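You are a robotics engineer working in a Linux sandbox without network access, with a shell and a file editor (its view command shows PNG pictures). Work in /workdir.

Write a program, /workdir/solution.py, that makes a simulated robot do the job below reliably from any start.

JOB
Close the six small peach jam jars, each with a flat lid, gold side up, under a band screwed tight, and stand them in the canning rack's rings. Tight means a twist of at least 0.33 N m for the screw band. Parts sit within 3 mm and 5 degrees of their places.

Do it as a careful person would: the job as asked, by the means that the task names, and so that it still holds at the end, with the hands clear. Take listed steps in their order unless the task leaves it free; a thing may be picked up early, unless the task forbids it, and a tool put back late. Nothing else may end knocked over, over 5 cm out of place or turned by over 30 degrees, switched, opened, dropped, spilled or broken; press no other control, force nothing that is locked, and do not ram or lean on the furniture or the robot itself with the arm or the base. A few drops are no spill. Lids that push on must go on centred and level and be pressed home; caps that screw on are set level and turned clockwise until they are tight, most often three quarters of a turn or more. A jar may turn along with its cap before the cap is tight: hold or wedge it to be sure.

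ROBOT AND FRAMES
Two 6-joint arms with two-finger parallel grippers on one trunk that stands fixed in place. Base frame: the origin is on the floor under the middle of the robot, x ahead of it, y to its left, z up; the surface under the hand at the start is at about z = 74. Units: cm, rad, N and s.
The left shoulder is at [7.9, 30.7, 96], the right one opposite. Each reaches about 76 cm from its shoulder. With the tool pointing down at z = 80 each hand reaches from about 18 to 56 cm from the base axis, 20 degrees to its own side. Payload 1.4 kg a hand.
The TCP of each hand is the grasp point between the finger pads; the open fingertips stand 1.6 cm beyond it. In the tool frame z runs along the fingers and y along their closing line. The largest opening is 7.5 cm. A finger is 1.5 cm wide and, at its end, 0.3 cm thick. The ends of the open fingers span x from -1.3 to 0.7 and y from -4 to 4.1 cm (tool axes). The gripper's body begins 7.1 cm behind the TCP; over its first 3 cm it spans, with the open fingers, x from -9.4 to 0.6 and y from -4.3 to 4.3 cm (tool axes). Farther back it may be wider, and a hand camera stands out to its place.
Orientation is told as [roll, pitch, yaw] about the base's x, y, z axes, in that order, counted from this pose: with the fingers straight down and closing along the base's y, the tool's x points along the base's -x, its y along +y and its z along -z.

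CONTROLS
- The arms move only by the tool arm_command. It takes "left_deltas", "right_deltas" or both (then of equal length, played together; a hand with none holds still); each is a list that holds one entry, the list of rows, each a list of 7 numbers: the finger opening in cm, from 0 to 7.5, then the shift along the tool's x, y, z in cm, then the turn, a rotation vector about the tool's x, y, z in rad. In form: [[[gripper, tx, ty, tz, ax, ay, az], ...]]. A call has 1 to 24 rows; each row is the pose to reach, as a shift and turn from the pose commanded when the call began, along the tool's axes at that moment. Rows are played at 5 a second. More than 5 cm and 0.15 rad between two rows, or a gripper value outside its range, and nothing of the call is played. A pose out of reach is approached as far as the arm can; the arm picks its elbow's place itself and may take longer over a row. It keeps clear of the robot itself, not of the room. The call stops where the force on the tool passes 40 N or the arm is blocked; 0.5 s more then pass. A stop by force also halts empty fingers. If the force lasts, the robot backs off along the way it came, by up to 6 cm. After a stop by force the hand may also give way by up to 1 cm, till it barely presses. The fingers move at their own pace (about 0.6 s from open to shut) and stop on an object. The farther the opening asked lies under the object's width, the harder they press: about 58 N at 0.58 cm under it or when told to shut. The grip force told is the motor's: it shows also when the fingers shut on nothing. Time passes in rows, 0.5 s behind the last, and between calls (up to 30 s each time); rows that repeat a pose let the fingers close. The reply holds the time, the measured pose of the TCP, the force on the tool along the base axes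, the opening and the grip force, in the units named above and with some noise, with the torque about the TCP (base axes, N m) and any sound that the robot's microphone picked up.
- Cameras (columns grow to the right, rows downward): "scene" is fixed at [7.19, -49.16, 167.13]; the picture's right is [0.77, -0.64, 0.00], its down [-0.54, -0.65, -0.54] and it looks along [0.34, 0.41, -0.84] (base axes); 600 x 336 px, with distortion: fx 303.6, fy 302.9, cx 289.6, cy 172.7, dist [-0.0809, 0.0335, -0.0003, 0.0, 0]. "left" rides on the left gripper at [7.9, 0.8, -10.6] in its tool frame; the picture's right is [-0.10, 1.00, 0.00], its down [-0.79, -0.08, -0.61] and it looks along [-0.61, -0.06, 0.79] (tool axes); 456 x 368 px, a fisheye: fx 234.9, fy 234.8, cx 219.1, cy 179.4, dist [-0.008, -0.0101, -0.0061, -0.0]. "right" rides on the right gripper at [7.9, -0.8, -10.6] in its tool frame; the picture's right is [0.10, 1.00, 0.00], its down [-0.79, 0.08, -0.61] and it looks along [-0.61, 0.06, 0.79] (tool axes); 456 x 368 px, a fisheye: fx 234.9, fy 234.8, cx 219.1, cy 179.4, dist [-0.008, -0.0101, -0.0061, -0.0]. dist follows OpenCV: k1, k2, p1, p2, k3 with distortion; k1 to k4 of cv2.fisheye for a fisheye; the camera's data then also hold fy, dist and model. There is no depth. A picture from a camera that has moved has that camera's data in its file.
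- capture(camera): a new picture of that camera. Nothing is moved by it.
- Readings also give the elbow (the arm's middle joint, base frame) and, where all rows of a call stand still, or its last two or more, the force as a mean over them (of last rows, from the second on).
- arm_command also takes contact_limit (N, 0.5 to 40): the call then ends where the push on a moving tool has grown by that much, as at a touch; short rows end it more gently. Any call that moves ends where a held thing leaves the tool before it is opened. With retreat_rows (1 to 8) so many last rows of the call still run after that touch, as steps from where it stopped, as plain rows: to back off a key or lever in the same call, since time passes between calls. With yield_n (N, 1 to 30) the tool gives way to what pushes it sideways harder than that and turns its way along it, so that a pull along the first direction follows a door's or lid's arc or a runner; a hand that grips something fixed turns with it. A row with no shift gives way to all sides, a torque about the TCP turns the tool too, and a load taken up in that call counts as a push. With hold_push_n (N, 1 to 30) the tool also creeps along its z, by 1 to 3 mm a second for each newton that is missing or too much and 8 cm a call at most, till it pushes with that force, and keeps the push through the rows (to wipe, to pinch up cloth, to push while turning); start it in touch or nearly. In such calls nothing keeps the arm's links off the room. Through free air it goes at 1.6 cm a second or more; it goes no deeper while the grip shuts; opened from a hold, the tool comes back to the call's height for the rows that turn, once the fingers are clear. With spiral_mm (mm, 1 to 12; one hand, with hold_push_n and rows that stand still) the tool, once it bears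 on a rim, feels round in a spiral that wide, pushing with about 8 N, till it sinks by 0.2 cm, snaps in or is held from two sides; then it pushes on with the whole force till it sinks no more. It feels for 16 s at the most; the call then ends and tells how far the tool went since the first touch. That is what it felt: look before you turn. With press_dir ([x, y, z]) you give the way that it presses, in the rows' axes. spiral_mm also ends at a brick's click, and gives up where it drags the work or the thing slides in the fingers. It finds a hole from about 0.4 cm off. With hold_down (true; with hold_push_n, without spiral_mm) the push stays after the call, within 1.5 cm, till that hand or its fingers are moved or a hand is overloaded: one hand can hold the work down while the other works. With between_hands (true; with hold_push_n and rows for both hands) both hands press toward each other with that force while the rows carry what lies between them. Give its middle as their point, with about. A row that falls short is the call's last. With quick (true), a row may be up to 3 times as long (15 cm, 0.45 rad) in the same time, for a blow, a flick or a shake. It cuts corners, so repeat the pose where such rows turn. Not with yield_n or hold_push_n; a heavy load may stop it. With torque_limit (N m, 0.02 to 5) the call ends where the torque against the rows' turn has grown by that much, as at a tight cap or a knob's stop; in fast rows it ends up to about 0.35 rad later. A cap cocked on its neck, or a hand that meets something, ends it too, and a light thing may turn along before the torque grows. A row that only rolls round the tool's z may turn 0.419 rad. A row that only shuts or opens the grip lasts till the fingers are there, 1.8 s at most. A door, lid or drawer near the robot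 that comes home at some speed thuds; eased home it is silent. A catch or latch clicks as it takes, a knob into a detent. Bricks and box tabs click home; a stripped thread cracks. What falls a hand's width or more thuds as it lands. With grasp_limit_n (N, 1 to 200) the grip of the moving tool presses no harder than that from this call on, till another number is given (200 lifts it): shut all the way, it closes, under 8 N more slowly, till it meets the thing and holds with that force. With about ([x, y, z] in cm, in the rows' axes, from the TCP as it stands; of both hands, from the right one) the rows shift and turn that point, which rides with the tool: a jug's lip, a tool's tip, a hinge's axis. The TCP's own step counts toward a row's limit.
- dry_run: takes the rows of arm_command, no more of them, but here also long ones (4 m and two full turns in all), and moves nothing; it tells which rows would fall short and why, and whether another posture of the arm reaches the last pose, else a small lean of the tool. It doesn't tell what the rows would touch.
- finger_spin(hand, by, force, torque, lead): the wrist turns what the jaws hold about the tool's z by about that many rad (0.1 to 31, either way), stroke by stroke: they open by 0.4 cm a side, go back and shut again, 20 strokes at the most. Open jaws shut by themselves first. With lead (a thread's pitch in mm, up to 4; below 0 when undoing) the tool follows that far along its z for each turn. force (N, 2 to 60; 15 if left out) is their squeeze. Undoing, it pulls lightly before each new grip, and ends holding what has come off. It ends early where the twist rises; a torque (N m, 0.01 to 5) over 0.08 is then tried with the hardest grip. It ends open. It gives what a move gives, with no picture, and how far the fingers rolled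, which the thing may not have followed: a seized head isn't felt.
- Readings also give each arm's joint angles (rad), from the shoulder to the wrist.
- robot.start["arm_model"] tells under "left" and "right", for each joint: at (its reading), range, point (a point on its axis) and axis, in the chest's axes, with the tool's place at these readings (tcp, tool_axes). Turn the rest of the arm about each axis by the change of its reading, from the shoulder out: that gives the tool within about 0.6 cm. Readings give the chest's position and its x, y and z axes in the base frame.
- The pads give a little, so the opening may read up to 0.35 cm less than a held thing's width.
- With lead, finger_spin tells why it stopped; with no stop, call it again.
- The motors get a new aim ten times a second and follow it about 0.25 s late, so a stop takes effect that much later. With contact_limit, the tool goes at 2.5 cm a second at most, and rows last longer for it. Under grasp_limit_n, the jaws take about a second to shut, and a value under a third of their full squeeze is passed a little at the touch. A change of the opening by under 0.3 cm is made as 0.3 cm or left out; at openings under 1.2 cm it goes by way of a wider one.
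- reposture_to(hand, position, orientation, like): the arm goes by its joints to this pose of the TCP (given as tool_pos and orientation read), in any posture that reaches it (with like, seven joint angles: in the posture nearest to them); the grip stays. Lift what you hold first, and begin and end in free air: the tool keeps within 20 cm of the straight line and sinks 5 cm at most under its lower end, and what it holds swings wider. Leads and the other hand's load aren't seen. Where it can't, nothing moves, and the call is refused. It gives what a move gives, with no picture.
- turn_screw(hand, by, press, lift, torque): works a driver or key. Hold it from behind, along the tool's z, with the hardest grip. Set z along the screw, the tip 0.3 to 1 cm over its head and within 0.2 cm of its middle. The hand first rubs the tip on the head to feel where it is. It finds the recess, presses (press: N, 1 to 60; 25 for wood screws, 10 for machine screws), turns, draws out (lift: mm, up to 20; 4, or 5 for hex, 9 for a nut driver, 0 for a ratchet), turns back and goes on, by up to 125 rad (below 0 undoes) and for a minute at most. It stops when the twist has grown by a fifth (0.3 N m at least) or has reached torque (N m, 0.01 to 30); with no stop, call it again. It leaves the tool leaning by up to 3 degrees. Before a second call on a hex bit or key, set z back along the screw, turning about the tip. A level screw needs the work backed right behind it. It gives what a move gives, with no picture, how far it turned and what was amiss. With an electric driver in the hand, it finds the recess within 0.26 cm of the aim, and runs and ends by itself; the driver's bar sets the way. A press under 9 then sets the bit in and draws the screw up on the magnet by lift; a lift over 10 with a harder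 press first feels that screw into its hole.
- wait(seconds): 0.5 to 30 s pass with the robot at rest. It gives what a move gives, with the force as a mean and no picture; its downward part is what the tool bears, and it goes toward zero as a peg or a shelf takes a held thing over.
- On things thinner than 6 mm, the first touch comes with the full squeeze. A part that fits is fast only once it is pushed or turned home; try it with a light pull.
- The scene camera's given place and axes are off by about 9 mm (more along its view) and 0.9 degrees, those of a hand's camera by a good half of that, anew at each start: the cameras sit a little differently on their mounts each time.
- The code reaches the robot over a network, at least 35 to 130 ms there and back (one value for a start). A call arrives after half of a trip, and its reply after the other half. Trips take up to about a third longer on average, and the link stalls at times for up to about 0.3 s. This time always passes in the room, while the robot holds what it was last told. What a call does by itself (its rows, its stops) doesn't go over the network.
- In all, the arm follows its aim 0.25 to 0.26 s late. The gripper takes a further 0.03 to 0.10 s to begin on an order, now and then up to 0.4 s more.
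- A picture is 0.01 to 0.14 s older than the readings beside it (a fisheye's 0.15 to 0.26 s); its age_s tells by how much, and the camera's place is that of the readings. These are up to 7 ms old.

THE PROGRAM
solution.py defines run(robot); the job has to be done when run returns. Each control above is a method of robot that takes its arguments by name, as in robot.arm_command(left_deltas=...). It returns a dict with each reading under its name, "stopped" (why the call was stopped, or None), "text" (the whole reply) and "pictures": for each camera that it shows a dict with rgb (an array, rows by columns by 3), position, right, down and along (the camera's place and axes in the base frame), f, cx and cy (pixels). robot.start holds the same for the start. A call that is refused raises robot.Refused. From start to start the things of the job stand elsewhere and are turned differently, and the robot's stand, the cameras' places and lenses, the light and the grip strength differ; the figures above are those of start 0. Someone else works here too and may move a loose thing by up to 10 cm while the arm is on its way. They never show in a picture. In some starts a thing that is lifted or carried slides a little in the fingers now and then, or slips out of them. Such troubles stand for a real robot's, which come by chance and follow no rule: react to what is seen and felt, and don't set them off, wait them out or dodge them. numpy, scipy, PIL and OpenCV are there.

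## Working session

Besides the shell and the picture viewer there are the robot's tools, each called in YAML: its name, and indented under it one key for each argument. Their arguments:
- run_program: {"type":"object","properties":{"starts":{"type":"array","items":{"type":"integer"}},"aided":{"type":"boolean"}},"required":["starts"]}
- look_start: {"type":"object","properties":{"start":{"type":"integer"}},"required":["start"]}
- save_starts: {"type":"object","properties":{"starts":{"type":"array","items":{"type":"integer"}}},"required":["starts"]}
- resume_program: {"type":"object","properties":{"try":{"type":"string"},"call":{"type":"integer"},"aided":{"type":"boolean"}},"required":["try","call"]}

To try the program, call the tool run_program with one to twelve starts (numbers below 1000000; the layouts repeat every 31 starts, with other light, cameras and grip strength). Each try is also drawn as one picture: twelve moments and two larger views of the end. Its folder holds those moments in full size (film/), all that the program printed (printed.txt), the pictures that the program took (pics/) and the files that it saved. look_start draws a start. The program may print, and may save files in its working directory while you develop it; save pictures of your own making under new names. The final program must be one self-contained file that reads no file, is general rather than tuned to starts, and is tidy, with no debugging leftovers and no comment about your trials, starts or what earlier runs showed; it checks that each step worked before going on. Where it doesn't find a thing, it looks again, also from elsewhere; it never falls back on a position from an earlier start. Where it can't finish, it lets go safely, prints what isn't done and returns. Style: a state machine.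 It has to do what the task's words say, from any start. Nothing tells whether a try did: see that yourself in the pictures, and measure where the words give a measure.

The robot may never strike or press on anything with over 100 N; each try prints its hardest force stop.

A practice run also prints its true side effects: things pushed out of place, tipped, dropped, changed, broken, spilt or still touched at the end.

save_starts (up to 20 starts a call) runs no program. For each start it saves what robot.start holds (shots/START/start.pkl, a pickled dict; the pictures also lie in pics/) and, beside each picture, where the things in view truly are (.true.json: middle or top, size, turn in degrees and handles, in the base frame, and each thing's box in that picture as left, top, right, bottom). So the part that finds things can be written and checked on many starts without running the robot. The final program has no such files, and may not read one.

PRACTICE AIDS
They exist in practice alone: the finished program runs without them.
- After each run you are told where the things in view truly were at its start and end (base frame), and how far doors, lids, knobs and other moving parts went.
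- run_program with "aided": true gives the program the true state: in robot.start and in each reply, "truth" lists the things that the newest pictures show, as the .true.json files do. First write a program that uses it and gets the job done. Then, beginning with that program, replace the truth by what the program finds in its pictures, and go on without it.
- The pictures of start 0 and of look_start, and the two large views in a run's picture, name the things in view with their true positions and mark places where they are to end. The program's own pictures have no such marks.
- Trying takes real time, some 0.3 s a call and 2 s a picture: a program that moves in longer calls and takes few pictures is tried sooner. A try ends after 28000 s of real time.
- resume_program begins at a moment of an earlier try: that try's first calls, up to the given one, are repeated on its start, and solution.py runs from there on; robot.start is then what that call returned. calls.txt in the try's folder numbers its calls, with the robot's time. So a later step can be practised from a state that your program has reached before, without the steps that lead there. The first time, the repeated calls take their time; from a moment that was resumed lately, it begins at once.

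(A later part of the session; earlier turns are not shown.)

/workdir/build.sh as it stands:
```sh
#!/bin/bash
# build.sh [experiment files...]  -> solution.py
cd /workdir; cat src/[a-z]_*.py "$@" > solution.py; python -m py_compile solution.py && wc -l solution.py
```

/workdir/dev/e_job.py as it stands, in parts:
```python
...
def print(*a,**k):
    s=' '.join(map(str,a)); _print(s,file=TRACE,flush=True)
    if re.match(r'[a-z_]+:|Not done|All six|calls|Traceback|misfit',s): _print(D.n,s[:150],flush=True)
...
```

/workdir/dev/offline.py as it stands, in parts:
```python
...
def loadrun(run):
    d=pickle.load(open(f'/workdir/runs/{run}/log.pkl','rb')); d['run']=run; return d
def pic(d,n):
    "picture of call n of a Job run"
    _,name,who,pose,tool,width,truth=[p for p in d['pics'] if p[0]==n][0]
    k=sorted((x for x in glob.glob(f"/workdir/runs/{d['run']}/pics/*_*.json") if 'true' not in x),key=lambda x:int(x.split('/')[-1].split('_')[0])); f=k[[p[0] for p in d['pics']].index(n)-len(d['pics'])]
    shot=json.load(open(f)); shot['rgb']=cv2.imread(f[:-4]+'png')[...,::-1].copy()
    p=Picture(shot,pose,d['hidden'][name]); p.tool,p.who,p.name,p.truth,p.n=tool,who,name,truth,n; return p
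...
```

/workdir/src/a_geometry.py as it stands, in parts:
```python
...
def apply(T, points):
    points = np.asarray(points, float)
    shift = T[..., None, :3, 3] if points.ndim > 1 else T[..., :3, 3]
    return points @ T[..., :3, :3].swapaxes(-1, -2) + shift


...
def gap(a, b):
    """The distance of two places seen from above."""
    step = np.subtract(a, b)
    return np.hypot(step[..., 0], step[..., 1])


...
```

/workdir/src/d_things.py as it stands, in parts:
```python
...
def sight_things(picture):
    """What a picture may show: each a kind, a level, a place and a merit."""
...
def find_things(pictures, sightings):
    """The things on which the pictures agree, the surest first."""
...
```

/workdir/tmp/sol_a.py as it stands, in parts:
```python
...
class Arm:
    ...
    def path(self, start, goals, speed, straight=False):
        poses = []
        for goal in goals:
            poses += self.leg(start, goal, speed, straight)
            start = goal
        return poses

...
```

```bash
cd /workdir && cat src/h_*.py src/i_*.py dev/e_job.py; cat dev/cfg.json
```

```text
# ---------------------------------------------------------------- choosing the next move

class Planner:
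    """Finds moves for the two arms. The right hand turns the bands, pointing straight down."""

    def __init__(self, scene, left, right):
        self.scene, self.left, self.right = scene, left, right

    def nearer_first(self, place):
        return sorted((self.left, self.right), key=lambda arm: arm.chain.distance_to(place))

    def by_ease(self, kind):
        return sorted(self.scene.of(kind), key=lambda thing: (thing.troubles, self.right.chain.distance_to(thing.place)))

    def work_stroke(self, jar):
        """The swings through which a band can be turned on the jar where it stands; none if they are too few."""
        if self.scene.ring_at(jar.place) is not None or self.right.chain.distance_to(jar.place) > 44:
            return []
        hold = Hold(Thing(SCREW_BAND, jar.place), 0.0)
        stroke = self.scene.stroke(self.right, hold, jar.place + THREAD_END * Z, jar, height=3.5, push=PRESS)
        return stroke if len(stroke) >= 14 else []

    def band_onto(self, jar, bands=None):
        """A move of a band on to the jar with the grip that can go on to turn it, or None."""
        stroke = self.work_stroke(jar)
        for band in bands or self.by_ease(SCREW_BAND):
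            hold = Hold(band, 0.0)
            for pick in self.scene.swings(self.right, hold, band.place, BENDS[0])[band.troubles:band.troubles + 3]:
                move = Move(self.right, hold, pick, jar.place + THREAD_START * Z, stroke[0])
                if self.scene.has_route(move):
                    return move
        return None

    def band_anyhow(self, jar):
        return self.band_onto(jar) or self.first_move(self.by_ease(SCREW_BAND), jar.place + THREAD_START * Z)

    def lid_onto(self, jar):
        return self.first_move(self.by_ease(FLAT_LID), jar.place + LID_SEAT * Z)

    def first_move(self, things, place):
        for thing in things:
            for move in self.scene.moves(self.nearer_first(place), thing, [place]):
                return move
        return None

    def is_at_hand(self, thing):
        """Whether the right hand can take the thing in some way."""
        return any(self.scene.swings(self.right, Hold(thing, lean), thing.place) for lean in LEANS)

    def relay(self, thing, cost, usable, wise, count=20):
        """A move of the thing to the cheapest free spot at which it is usable and wise to have it, or None."""
        scene = self.scene

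        def holds_at(place, test):
            with scene.supposing(thing, place):
                return test()

        places, spare = scene.spots(thing)
        costs = cost(places, self.left.chain.distance_to(places), self.right.chain.distance_to(places)) - np.minimum(spare, 7.0)
        spots = best_apart(places, np.where(gap(places, thing.place) > 2.5, costs, np.inf), count)
        moves = scene.moves(self.nearer_first(thing.place), thing, (place for place in spots if holds_at(place, usable)))
        return next((move for move in moves if holds_at(move.place, wise)), None)

    def bring_jar(self, jar, foresight):
        """A move of the jar to where it can be closed; with foresight, only to where nothing then blocks the rest."""
        def cost(places, left, right):
            ease = 0.15 * np.abs(right - 30) + 0.3 * np.maximum(left - 52, 0)
            return np.where((right > 17) & (right < 43), ease, np.inf)

        def wise():
            lid = jar.kind is not OPEN_JAR or self.lid_onto(jar)
            band = jar.kind is BANDED_JAR or self.band_anyhow(jar)
            with self.scene.supposing(jar, jar.place, CLOSED_JAR):
                return lid and band and self.to_ring(jar)

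        return self.relay(jar, cost, lambda: self.work_stroke(jar), wise if foresight else lambda: True)

    def bring_out(self, things, usable):
        """A move of an awkwardly placed thing into the open, to where it is usable, or None."""
        def cost(places, left, right):
            cramped = np.maximum(self.scene.ledge + 12 - places[:, 0], 0)
            return np.where(np.minimum(left, right) < 55, 0.2 * np.maximum(left, right) + cramped, np.inf)

        moves = (self.relay(thing, cost, lambda: True, lambda: usable(thing), count=60) for thing in things)
        return next(filter(None, moves), None)

    def to_ring(self, jar):
        """A move of the jar into its ring or else a free one: the far ones first, since the hand comes in low."""
        scene = self.scene
        own = scene.ring_at(jar.place)
        free = [ring for ring in scene.rings if all(gap(ring, other.place) > 6.0 for other in scene.things if other is not jar)]
        for ring in [own] if own is not None else sorted(free, key=lambda ring: -self.left.chain.distance_to(ring)):
            for move in scene.moves(self.nearer_first(ring), jar, [ring]):
                return move
        return None


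# ---------------------------------------------------------------- the job

PATIENCE = 25           # setbacks before the job is given up


class Job:
    """The state machine: each state is a method that does one step and returns the next state."""

    def __init__(self, robot):
        link = Link(robot)
        self.arms = self.left, self.right = [Arm(link, name) for name in ("left", "right")]
        self.scene = Scene()
        self.planner = Planner(self.scene, *self.arms)
        self.calibrated = False
        self.jar = self.move = None     # what the present step is about
        self.involved = []
        self.surveyed = False           # nothing has been touched since the last survey
        self.setbacks = 0
        self.recoveries = 0             # tries at the present recovery

    def run(self):
        state = self.calibrate
        while state is not None:
            try:
                state = state()
            except Setback as setback:
                print(f"{state.__name__}: {setback}")
                self.setbacks += 1
                for thing in self.involved:
                    thing.troubles += 1
                self.involved = []
                state = self.recover if self.setbacks < PATIENCE + 3 and self.calibrated else self.give_up

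    def calibrate(self):
        scene = self.scene
        with scene.keeping_out(*TABLE_SPACE):
            for arm in self.arms:
                go_home(scene, arm)
            scene.rack = calibrate_arms(scene, self.arms)
            scene.ledge = measure_ledge(scene, self.arms)
        self.calibrated = True
        return self.survey

    def survey(self):
        """Look over the table; if something is missing, look again from other sides."""
        scene, known, pictures, sightings = self.scene, self.scene.things, [], []
        for arm in self.arms:
            go_home(scene, arm)
        for sweep in range(3):
            with scene.keeping_out(*TABLE_SPACE):
                fresh = [picture for arm in self.arms for picture in overview(scene, arm, sweep)]
            pictures += fresh
            sightings += [sighting for picture in fresh for sighting in sight_things(picture)]
            self.check_rack(pictures)
            if scene.update(known, find_things(pictures, sightings)):
                break
        self.surveyed = True
        return self.decide

    def check_rack(self, pictures):
        views = [holes for holes in map(rack_holes, pictures) if len(holes)]
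        if views and np.mean([is_astray(self.scene.rack, holes) for holes in views]) > 0.6:
            rack = find_rack(views)
            if rack is not None:
                self.scene.rack = rack

    def decide(self):
        """Choose the next step: the jar that is furthest on comes first."""
        jars = [jar for jar in self.scene.of(*JARS) if not (jar.kind is CLOSED_JAR and jar.centred)]
        jars.sort(key=lambda jar: (jar.troubles // 4, -JARS.index(jar.kind), self.right.chain.distance_to(jar.place)))
        if not jars:
            return self.finish if self.surveyed else self.survey
        for foresight, self.jar in product((True, False), jars):
            for state, self.move in self.steps_for(self.jar, foresight):
                if self.move:
                    self.surveyed = False
                    return state
        return self.give_up if self.surveyed else self.survey

    def steps_for(self, jar, foresight):
        """The states that would bring a jar on, the best first, each with its move if one is found."""
        planner = self.planner
        if jar.kind is CLOSED_JAR and self.scene.ring_at(jar.place) is not None:
            yield self.check_in_ring if jar.off is None else self.centre_in_ring, planner.to_ring(jar)
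        elif jar.kind is CLOSED_JAR:
            yield self.stand_in_rack, planner.to_ring(jar)
            yield self.shift, planner.bring_out([jar], planner.to_ring)
        elif not planner.work_stroke(jar):
            yield self.shift, planner.bring_jar(jar, foresight)
            if not foresight:
                yield self.shift, planner.bring_out([jar], lambda _: planner.bring_jar(jar, False))
        elif jar.kind is OPEN_JAR:
            yield self.put_lid, planner.lid_onto(jar)
            yield self.shift, planner.bring_jar(jar, True)
        elif jar.kind is LIDDED_JAR:
            yield self.put_band, planner.band_onto(jar)
            bands = planner.by_ease(SCREW_BAND)
            yield self.shift, planner.bring_out(bands, lambda band: planner.band_onto(jar, [band]))
            if not any(map(planner.is_at_hand, bands)):
                yield self.shift, planner.bring_out(bands, planner.is_at_hand)
            yield self.put_band, planner.band_anyhow(jar)
            yield self.shift, planner.bring_out(bands, lambda _: planner.band_anyhow(jar))
        else:
            yield self.regrip_band, Move(self.right, Hold(jar, 0.0), planner.work_stroke(jar)[0], jar.place, 0.0)

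    def begin(self, arm, *things):
        self.involved = list(things)
        for other in self.arms:
            if other is not arm:
                go_home(self.scene, other)

    def shift(self):
        """Move a thing to a better place on the table."""
        move = self.move
        self.begin(move.arm, move.hold.thing)
        take(self.scene, move.arm, move.hold, move.pick)
        set_down(self.scene, move.arm, move.place, move.drop)
        return self.decide

    def put_lid(self):
        move = self.move
        self.begin(move.arm, move.hold.thing, self.jar)
        take(self.scene, move.arm, move.hold, move.pick)
        lay_lid(self.scene, move.arm, self.jar, move.drop)
        centre_lid(self.scene, move.arm, move.hold, self.jar, move.drop)
        self.scene.things.remove(move.hold.thing)
        return self.decide

    def put_band(self):
        move, jar = self.move, self.jar
        arm, hold = move.arm, move.hold
        self.begin(arm, hold.thing, jar)
        take(self.scene, arm, hold, move.pick)
        seat_band(self.scene, arm, jar, move.drop)
        self.scene.things.remove(hold.thing)
        jar.kind = BANDED_JAR
        if arm is self.right and hold.lean == 0.0 and [move.drop] == self.planner.work_stroke(jar)[:1]:
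            hold.thing, hold.origin = jar, (jar.place, move.drop)
            hold.in_tool = hold.in_tool @ upright(-THREAD_START * Z)
            return self.start_thread
        arm.relax()
        let_go(arm, 3.0)
        return self.decide

    def regrip_band(self):
        move = self.move
        self.begin(move.arm, self.jar)
        grasp(self.scene, move.arm, move.hold, move.pick)
        press_down(move.arm)
        return self.start_thread

    def start_thread(self):
        """Turn the band as far as one stroke goes, and lift the jar by it."""
        arm, hold = self.right, self.right.hold
        stroke = self.planner.work_stroke(self.jar) or [hold.origin[1]]
        turn_band(arm, [hold.origin[1], stroke[-1]])
        hold.in_tool = hold.in_tool @ upright((self.jar.place[2] - held_pose(arm)[2, 3]) * Z)
        hold.origin = held_pose(arm)[:3, 3], stroke[-1]
        lift(self.scene, arm)
        if arm.force[2] > 2.4:
            raise Setback("the band has not taken the jar's thread")
        return self.screw_tight

    def screw_tight(self):
        tighten(self.scene, self.right, self.left)
        put_back(self.scene, self.right)
        return self.decide

    def stand_in_rack(self):
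        move = self.move
        self.begin(move.arm, self.jar)
        take(self.scene, move.arm, move.hold, move.pick)
        set_down(self.scene, move.arm, move.place, move.drop)
        return self.check_in_ring

    def centre_in_ring(self):
        move = self.move
        self.begin(move.arm, self.jar)
        nudge(self.scene, move.arm, move.hold, move.pick, -self.jar.off)
        return self.check_in_ring

    def check_in_ring(self):
        self.begin(self.move.arm, self.jar)
        self.jar.off = measure_in_ring(self.scene, self.move.arm, self.jar)
        return self.decide

    def recover(self):
        self.recoveries += 1
        self.clear_hands()
        self.recoveries = 0
        return self.survey if self.setbacks < PATIENCE else self.give_up

    def clear_hands(self):
        """Put back what is held and take the hands away."""
        scene = self.scene
        for arm in self.arms:
            arm.relax()
            if arm.hold is not None and arm.width > 5.5 and held_pose(arm)[2, 3] > arm.hold.origin[0][2] + 0.8:
                if scene.room(apply(arm.pose, arm.hold.points), arm.hold.thing).min() < 1.0:
                    arm.move(raised(arm.pose, 2.0), load=arm.hold.thing.kind.weight)
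                put_back(scene, arm, skip=self.recoveries - 1)
            elif not is_home(arm):
                let_go(arm, 0.0)
                while scene.room(apply(arm.pose, HAND)).min() < 1.5 and arm.pose[2, 3] < CLEAR - 3:
                    arm.move(raised(arm.pose, 2.0))
            go_home(scene, arm)

    def finish(self):
        if len(self.scene.of(*JARS)) < COUNT:
            return self.give_up
        print("All six jars are closed tight and stand in the rack.")
        return None

    def give_up(self):
        jars = self.scene.of(*JARS)
        print(f"Not done: {COUNT - sum(jar.kind is CLOSED_JAR for jar in jars)} of the jars are not closed tight, "
              f"{COUNT - sum(jar.centred for jar in jars)} do not stand in the rack.")
        return None


def run(robot):
    Job(robot).run()
import pickle,os,io,re,sys,json,traceback
np.set_printoptions(linewidth=200,suppress=True,precision=2)
CFG=json.load(open('/workdir/dev/cfg.json'))
KEY=re.search(r'start(\d+)',os.getcwd()).group(1)
LOG=[];PICS=[];CHK={}
_print=print; TRACE=open('trace.txt','w')
def print(*a,**k):
    s=' '.join(map(str,a)); _print(s,file=TRACE,flush=True)
    if re.match(r'[a-z_]+:|Not done|All six|calls|Traceback|misfit',s): _print(D.n,s[:150],flush=True)
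class Enough(Exception): pass
class D: n=0; M=None; job=None
_call=Link.call
def _c(s,control,**kw):
    if D.n>=CFG.get('max_calls',2500): raise Enough
    D.n+=1; r=_call(s,control,**kw)
    if control!='capture': LOG.append((D.n,control,{k:v for k,v in kw.items()},{k:v for k,v in r.items() if k not in('pictures','truth')}))
    if r.get('stopped'): print(f'  [{D.n}] stopped:',r['stopped'])
    if r.get('sound'): print(f'  [{D.n}] sound:',r['sound'])
    return r
Link.call=_c
_look=Arm.look
def _l(a):
    p=_look(a); f=sys._getframe(1); PICS.append((D.n,a.name,f.f_code.co_name,p.pose,p.tool,a.width,a.link.reply.get('truth'))); return p
Arm.look=_l
def TR(place,key=''):
    L=[t for t in D.job.left.link.reply.get('truth') or [] if key in t['name'] and 'rack' not in t['name']]
    if not L or D.M is None: return ''
    t=min(L,key=lambda t:gap(apply(D.M,t['centre']),place)); c=apply(D.M,[*t['centre'][:2],t['foot_top_z'][0]])
    return f"true-est {c-place} t{t['tilt']}" if gap(c,place)<12 else ''
_fit=fit_shape
def fit_shape(picture,shape,start,reach=6.0,height=0.1,tilt=1e-4):
    f=_fit(picture,shape,start,reach,height,tilt); who=sys._getframe(1).f_code.co_name
    if who not in('sight_things','<genexpr>'):
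        name=[k for k,v in globals().items() if v is shape][0]
        print(f'   {D.n} {who[:8]} {name} d{f.place-start[:3,3]} s{f.support:.2f}/{f.seen:.2f}'+(f' tilt {f.tilt:.3f}' if tilt>1e-3 else ''),TR(f.place,{'LID':'lid','BAND':'band'}.get(name,'jam jar')))
    return f
_jam=find_jam
def find_jam(p,place):
    r=_jam(p,place); print(f'   {D.n} jam',None if r is None else f"{r-place} {TR(r,'jam jar')}"); return r
_rs=rack_shift
def rack_shift(p,rack,near):
    r=_rs(p,rack,near); print(f'   {D.n} rack_shift',r); return r
_mr=measure_in_ring
def measure_in_ring(scene,arm,jar):
    r=_mr(scene,arm,jar); print(f'   {D.n} OFF',r,TR(scene.ring_at(jar.place),'jam jar')); return r
def FF(a): r=a.link.reply; return f"F{np.array(r[a.name+'_contact_force'])} M{np.array(r[a.name+'_wrist_torque'])} w{a.width}"
def traced(name,note):
    g=globals(); fn=g[name]
    def w(*a,**k):
        r=fn(*a,**k); arm=[x for x in a if isinstance(x,Arm)][0]; print(f'   {D.n} {name}',note(arm,r),FF(arm)); return r
    g[name]=w
_let=let_go
def let_go(arm,height):
    if arm.hold is not None:
        if CFG.get('extra'): arm.look()
        p=held_pose(arm)[:3,3]; ring=D.job.scene.ring_at(p); print(f'   {D.n} release {p}','' if ring is None else f'ring{p-ring}',FF(arm))
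    _let(arm,height)
_lift=lift
def lift(scene,arm):
    _lift(scene,arm)
    if CFG.get('extra') and arm.hold.thing.kind in JARS: arm.look()
_desc=Arm.descend
def descend(arm,goal,step):
    r=_desc(arm,goal,step)
    if not r: print(f'   {D.n} TOUCH',sys._getframe(1).f_code.co_name,(inverse(goal)@arm.pose)[:3,3],FF(arm))
    return r
Arm.descend=descend
for n in ('grasp','lift','lay_lid','press_down','turn_band','twist_band','hover_over'): traced(n,lambda a,r:f"{'' if r is None else r} {held_pose(a)[:3,3] if a.hold else ''}")
traced('grip_jar_body',lambda a,r:'')
class P(pickle.Pickler):
    def persistent_id(s,o): return ('k',KINDS.index(o)) if isinstance(o,Kind) else ('a',("left","right").index(o.name)) if isinstance(o,Arm) else ('c',o.__name__) if isinstance(o,type) and o.__name__ in('Scene','Thing','Hold','Move') else None
    def reducer_override(s,o): return (object.__new__,(type(o),),o.__dict__) if isinstance(o,(Scene,Thing,Hold,Move)) else NotImplemented
class U(pickle.Unpickler):
    def persistent_load(s,p): return KINDS[p[1]] if p[0]=='k' else D.job.arms[p[1]] if p[0]=='a' else globals()[p[1]]
def run(robot):
    path=f'/workdir/cache/{KEY}.pkl'; c=pickle.load(open(path,'rb')) if os.path.exists(path) and (CFG.get('cache') or CFG.get('resume')) else None
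    now=dict(robot.start); now.pop('pictures',None)
    class R:
        Refused=robot.Refused; start=c['start'] if c else robot.start
        def __getattr__(s,k): return getattr(robot,k)
    J=D.job=Job(R()); J.left.link.reply.update(now); start=R.start
    def frames(rack):
        if 'truth' in start:
            t=[t for t in start['truth'] if 'rack' in t['name']][0]; yaw=np.radians(t['yaw']); a=rotvec(rack[:3,:3])[2]; yw=a+((yaw-a+np.pi/2)%np.pi-np.pi/2)
            D.M=rack@inverse(frame(rot([0,0,yw]),[*t['centre'][:2],PLATE]))
    cal=globals()['calibrate_arms']
    def calibrated(scene,arms):
        if c:
            for a in arms: a.chain.offsets,a.chain.base,a.mount,a.hidden=c[a.name]
            rack=c['rack']
        else:
            rack=cal(scene,arms); print('misfit',[(len(a.rack_views),round(a.misfit,2)) for a in arms])
            if not os.path.exists(path): pickle.dump(dict(start=dict(start),rack=rack,**{a.name:(a.chain.offsets,a.chain.base,a.mount,a.hidden) for a in arms}),open(path,'wb'))
        frames(rack); return rack
    globals()['calibrate_arms']=calibrated
    def wrap(name):
        fn=getattr(J,name)
        def w():
            if name!='decide':
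                b=io.BytesIO(); P(b).dump((J.scene,J.jar,J.move,J.involved,J.surveyed,J.setbacks,[(a.hold,a.opening,a.load,a.aim,a.chain.offsets,a.chain.base,a.mount) for a in J.arms])); CHK[D.n]=(name,b.getvalue())
                m=J.move; print(f'{D.n} {name.upper()}',f'{m.arm.name} {m.hold.thing.kind.name} {m.hold.thing.place} lean {np.arccos(-m.hold.in_tool[2,2]):.2f} {m.pick} > {m.place} {m.drop}' if isinstance(m,Move) and name in('shift','put_lid','put_band','stand_in_rack') else '',flush=True)
            if name=='recover' and J.setbacks>CFG.get('max_setbacks',99): raise Enough
            if name in CFG.get('stop',{}):
                CFG['stop'][name]-=1
                if CFG['stop'][name]<0: return None
            t=time.process_time(); r=fn()
            if name=='survey': print('  ',{k.name:len(J.scene.of(k)) for k in KINDS if J.scene.of(k)},'ledge %.1f'%J.scene.ledge)
            if name=='decide' and time.process_time()-t>8: print('   decide took %.0f'%(time.process_time()-t))
            return r
        w.__name__=name; setattr(J,name,w)
    for n in 'calibrate survey decide shift put_lid put_band start_thread regrip_band screw_tight stand_in_rack centre_in_ring check_in_ring recover finish give_up'.split(): wrap(n)
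    if CFG.get('resume'):
        tr,D.n=CFG['resume']; name,b=pickle.load(open(f'/workdir/runs/{tr}/log.pkl','rb'))['chk'][D.n]
        J.scene,J.jar,J.move,J.involved,J.surveyed,J.setbacks,A=U(io.BytesIO(b)).load(); J.planner=Planner(J.scene,*J.arms); J.calibrated=True; frames(c['rack'])
        for a,x in zip(J.arms,A): a.hold,a.opening,a.load,a.aim,a.chain.offsets,a.chain.base,a.mount=x; a.hidden=c[a.name][3]
        J.calibrate=getattr(J,CFG.get('state') or name)
    try: J.run()
    except Enough: pass
    except Exception: _print(traceback.format_exc()[-900:])
    print('calls',D.n,'setbacks',J.setbacks,'cpu %.0f'%time.process_time())
    pickle.dump(dict(log=LOG,pics=PICS,chk=CHK,hidden={a.name:a.hidden for a in J.arms},M=D.M),open('log.pkl','wb'))
{"cache":true,"extra":true,"max_calls":1500,"max_setbacks":5}
```

```bash
cd /workdir && cat dev/offline.py; ls tmp/*.py tmp/*.sh; ls runs/025_start2 runs/025_start2/pics | head -20; ./build.sh; tar czf bak/$(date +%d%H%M).tgz src dev tmp/*.py
```

```text
import pickle,sys,glob,json,time
for f in sorted(glob.glob('/workdir/src/[a-y]_*.py')): exec(compile(open(f).read(),f,'exec'))
sys.path.insert(0,'/workdir/tmp'); from mont import mont
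np.set_printoptions(linewidth=200,suppress=True,precision=2)
class FakeRobot:
    Refused=KeyError
    def __init__(s,start): s.start=start
    def capture(s,camera): return {'pictures':{camera:s.next}}
def old_log(s,n=99):
    log=pickle.load(open(f'/workdir/runs/004_start{s}/log.pkl','rb')); link=Link(FakeRobot(log[0][1])); arms={h:Arm(link,h) for h in ("left","right")}; out={}; racks={}
    for h,a in arms.items():
        E=[e for e in log if e[0]=='pic' and e[1]==h and e[2]=='rack']
        def look(e): link.reply.update(e[4]); link.robot.next=e[3]; return a.look()
        for e in E[:n]: p=look(e); a.note_rack(p)
        racks[h]=a.calibrate(p); out[h]=[look(e) for e in E]
    return log[0][1]['truth'],arms,out,racks
def draw(p,shape,pose,im,s):
    pts,_=contour(p,shape,pose)
    for u in p.project(apply(pose,pts)): cv2.circle(im,tuple(np.round((u+.5)*s-.5).astype(int).tolist()),1,(255,0,0),-1)

def load(run):
    d=pickle.load(open(f'/workdir/runs/{run}/log.pkl','rb')); P=[]
    for tag,name,shot,pose,tool,hidden,width,n,truth in d['pics']:
        p=Picture(shot,pose,hidden); p.tag,p.name,p.tool,p.width,p.n,p.truth=tag,name,tool,width,n,truth; P.append(p)
    return d,P
def crop(p,point,size=70,s=4,im=None):
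    u=p.project(point); im=cv2.resize(p.rgb[...,::-1],None,fx=s,fy=s,interpolation=cv2.INTER_CUBIC) if im is None else im
    return cv2.getRectSubPix(im,(2*size*s,2*size*s),((u+.5)*s).tolist())
def truth_of(s):
    c=pickle.load(open(f'/workdir/cache/{s}.pkl','rb')); rack=c['rack']; T=c['start']['truth']
    t=[t for t in T if 'rack' in t['name']][0]; yaw=np.radians(t['yaw']); a=rotvec(rack[:3,:3])[2]; yw=a+((yaw-a+np.pi/2)%np.pi-np.pi/2)
    M=rack@inverse(frame(rot([0,0,yw]),[*t['centre'][:2],PLATE]))
    return rack,M,{k:[apply(M,[*t['centre'][:2],t['foot_top_z'][0]]) for t in T if n in t['name']] for k,n in (('jar','jam jar'),('lid','lid'),('band','band'))}
def loadrun(run):
    d=pickle.load(open(f'/workdir/runs/{run}/log.pkl','rb')); d['run']=run; return d
def pic(d,n):
    "picture of call n of a Job run"
    _,name,who,pose,tool,width,truth=[p for p in d['pics'] if p[0]==n][0]
    k=sorted((x for x in glob.glob(f"/workdir/runs/{d['run']}/pics/*_*.json") if 'true' not in x),key=lambda x:int(x.split('/')[-1].split('_')[0])); f=k[[p[0] for p in d['pics']].index(n)-len(d['pics'])]
    shot=json.load(open(f)); shot['rgb']=cv2.imread(f[:-4]+'png')[...,::-1].copy()
    p=Picture(shot,pose,d['hidden'][name]); p.tool,p.who,p.name,p.truth,p.n=tool,who,name,truth,n; return p
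def show(p,items=(),s=2,box=None):
    im=cv2.resize(p.rgb[...,::-1],None,fx=s,fy=s,interpolation=cv2.INTER_CUBIC)
    for shape,pose in items: draw(p,shape,pose if np.ndim(pose)==2 else upright(np.array(pose,float)),im,s)
    return im if box is None else im[box[1]*s:box[3]*s,box[0]*s:box[2]*s]
def truepos(d,p,key,near):
    L=[apply(d['M'],[*t['centre'][:2],t['foot_top_z'][0]]) for t in p.truth if key in t['name']]; return min(L,key=lambda c:gap(c,near))
def arms_of(run):
    d=loadrun(run); c=pickle.load(open(f"/workdir/cache/{run.split('start')[1]}.pkl",'rb')); link=Link(FakeRobot(c['start'])); A={h:Arm(link,h) for h in('left','right')}
    for h,a in A.items(): a.chain.offsets,a.chain.base,a.mount,a.hidden=c[h]
    return d,c,link,A
tmp/body.py
tmp/e1.py
tmp/e2.py
tmp/e3.py
tmp/e4.py
tmp/e5.py
tmp/e6.py
tmp/e7.py
tmp/ed.py
tmp/ev.py
tmp/fake.py
tmp/jumps.py
tmp/lay.py
tmp/marks.py
tmp/mont.py
tmp/notes.py
tmp/old_geometry.py
tmp/old_vision.py
tmp/p1.py
tmp/p2.py
tmp/p3.py
tmp/p4.py
tmp/p5.py
tmp/p6.py
tmp/plan_sim.py
tmp/plot_lay.py
tmp/prof.py
tmp/shapes.py
tmp/shapes2.py
tmp/shapes3.py
tmp/shapes4.py
tmp/sol_a.py
tmp/t1.py
tmp/t10.py
tmp/t11.py
tmp/t12.py
tmp/t13.py
tmp/t14.py
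tmp/t15.py
tmp/t16.py
tmp/t17.py
tmp/t18.py
tmp/t19.py
tmp/t2.py
tmp/t20.py
tmp/t21.py
tmp/t22.py
tmp/t23.py
tmp/t24.py
tmp/t25.py
tmp/t26.py
tmp/t27.py
tmp/t28.py
tmp/t29.py
tmp/t3.py
tmp/t30.py
tmp/t31.py
tmp/t32.py
tmp/t33.py
tmp/t34.py
tmp/t35.py
tmp/t36.py
tmp/t37.py
tmp/t38.py
tmp/t39.py
tmp/t4.py
tmp/t40.py
tmp/t41.py
tmp/t42.py
tmp/t5.py
tmp/t6.py
tmp/t7.py
tmp/t8.py
tmp/t9.py
tmp/t_chain.py
tmp/tr.sh
tmp/up.py
tmp/v.py
runs/025_start2:
calls.txt
film
film.png
log.pkl
pics
printed.txt
solution.py
trace.txt

runs/025_start2/pics:
000_left.json
000_left.png
000_right.json
000_right.png
000_scene.json
000_scene.png
005_left.json
005_left.png
009_right.json
1983 solution.py
```

```bash
cd /workdir && cat > tmp/survey_check.py <<'EOF'
import sys; sys.path.insert(0,'/workdir/dev')
from offline import *
for run in sys.argv[1:]:
    d=loadrun(run); P=[p for p in d['pics'] if p[2]=='overview']
    groups=[]; 
    for p in P:
        if groups and p[0]-groups[-1][-1][0]<12: groups[-1].append(p)
        else: groups.append([p])
    for g in groups:
        pics=[pic(d,p[0]) for p in g]; t=time.time()
        S=[s for p in pics for s in sight_things(p)]
        T=find_things(pics,S)
        out=[]
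        for th in T:
            key={'lid':'lid','band':'band'}.get(th.kind.name,'jam jar')
            L=[apply(d['M'],[*t['centre'][:2],t['foot_top_z'][0]]) for p in pics for t in (p.truth or []) if key in t['name'] and 'rack' not in t['name']]
            e=min((gap(c,th.place) for c in L),default=99)
            out.append((th.kind.name,round(float(e),2) if e<3 else None))
        from collections import defaultdict
        o=defaultdict(list)
        for k,e in out: o[k].append(e)
        print(run,g[0][0],len(g),'%.0fs'%(time.time()-t),dict(o))
EOF
python tmp/survey_check.py 025_start2 025_start3 025_start7 025_start14
```

```text
025_start2 10 15 3s {'band': [None, 0.2, None, 0.39, 0.41, None], 'open jar': [0.09, 0.21, 0.12, 0.08, 0.09, 0.24], 'lid': [0.18, 0.29, 0.39, 0.31, 0.39, 0.42]}
025_start2 326 15 3s {'jar with a lid': [0.44], 'band': [0.19, None, None, 0.32, None], 'open jar': [0.1, 0.22, 0.24, 0.12], 'lid': [0.19, 0.36, 0.32, 0.44], 'closed jar': [0.67]}
025_start2 1098 30 5s {'band': [None], 'open jar': [0.1], 'closed jar': [0.33, 0.34, 0.18, 0.26, 0.31], 'lid': [0.31]}
025_start2 1180 30 5s {'band': [None], 'open jar': [0.1], 'closed jar': [0.29, 0.34, 0.32, 0.26, 0.25], 'lid': [0.34]}
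025_start2 1398 45 8s {'jar with a lid': [0.33], 'closed jar': [0.21, 0.31, 0.2, 0.23, 0.29]}
025_start3 10 15 3s {'band': [None, 0.28, 0.25, None, None, 0.25], 'open jar': [0.28, 0.28, 0.35, 0.61, 0.24, 0.48], 'lid': [0.22, 0.24, 0.22, 0.25, 0.19, 0.2]}
025_start3 627 45 8s {'open jar': [0.38, 0.46, 0.56], 'band': [None, None, 0.31], 'lid': [0.27, 0.22, 0.22], 'closed jar': [0.23, 0.4]}
025_start3 786 45 8s {'band': [None, None, 0.31], 'open jar': [0.22, 0.49, 0.56], 'lid': [0.26, 0.24, 0.23], 'closed jar': [0.23, 0.42]}
025_start3 1252 45 8s {'band': [None], 'lid': [0.24], 'closed jar': [0.25, 0.18, 0.34, 0.35], 'open jar': [0.48]}
025_start7 10 15 3s {'lid': [0.05, 0.09, 0.14, 0.07, 0.15, 0.21], 'band': [None, 0.08, 0.18, None, 0.27, None], 'open jar': [0.05, 0.09, 0.14, 0.2, 0.05, 0.16]}
025_start7 353 15 3s {'band': [None, None, 0.17, None, 0.26], 'open jar': [0.08, 0.11, 0.17, 0.05], 'lid': [0.22, 0.05, 0.23, 0.15], 'jar with a lid': [0.18], 'closed jar': [0.33]}
025_start7 444 15 3s {'band': [None, 0.16, None, 0.27], 'open jar': [0.08, 0.12, 0.17, 0.06], 'lid': [0.07, 0.21, 0.18, 0.19], 'closed jar': [0.35, 0.35]}
025_start7 526 30 5s {'open jar': [0.1, 0.13, 0.09, 0.17], 'band': [0.19, None, None, 0.31], 'lid': [0.21, 0.11, 0.15, 0.14], 'closed jar': [0.2, 0.25]}
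025_start7 812 15 3s {'band': [None, None, 0.17, 0.26], 'open jar': [0.08, 0.12, 0.04], 'lid': [0.05, 0.23, 0.13], 'jar with a lid': [0.56], 'closed jar': [0.31, 0.33]}
025_start7 901 15 2s {'band': [0.18, None, None, 0.25], 'open jar': [0.07, 0.13, 0.05], 'lid': [0.04, 0.11, 0.23], 'closed jar': [0.39], 'jar with a lid': [0.67, 1.01]}
025_start14 10 15 3s {'open jar': [0.55, 0.34, 0.42, 0.63, 0.7, 0.45], 'lid': [0.33, 0.25, 0.5, 0.28, 0.36, 0.39], 'band': [None, 0.37, 0.5, None, 0.25, None]}
```

```bash
cd /workdir && echo '{"cache":false,"extra":true,"max_calls":1900,"max_setbacks":6}' > dev/cfg.json && ./build.sh dev/e_job.py
```

```text
2104 solution.py
```

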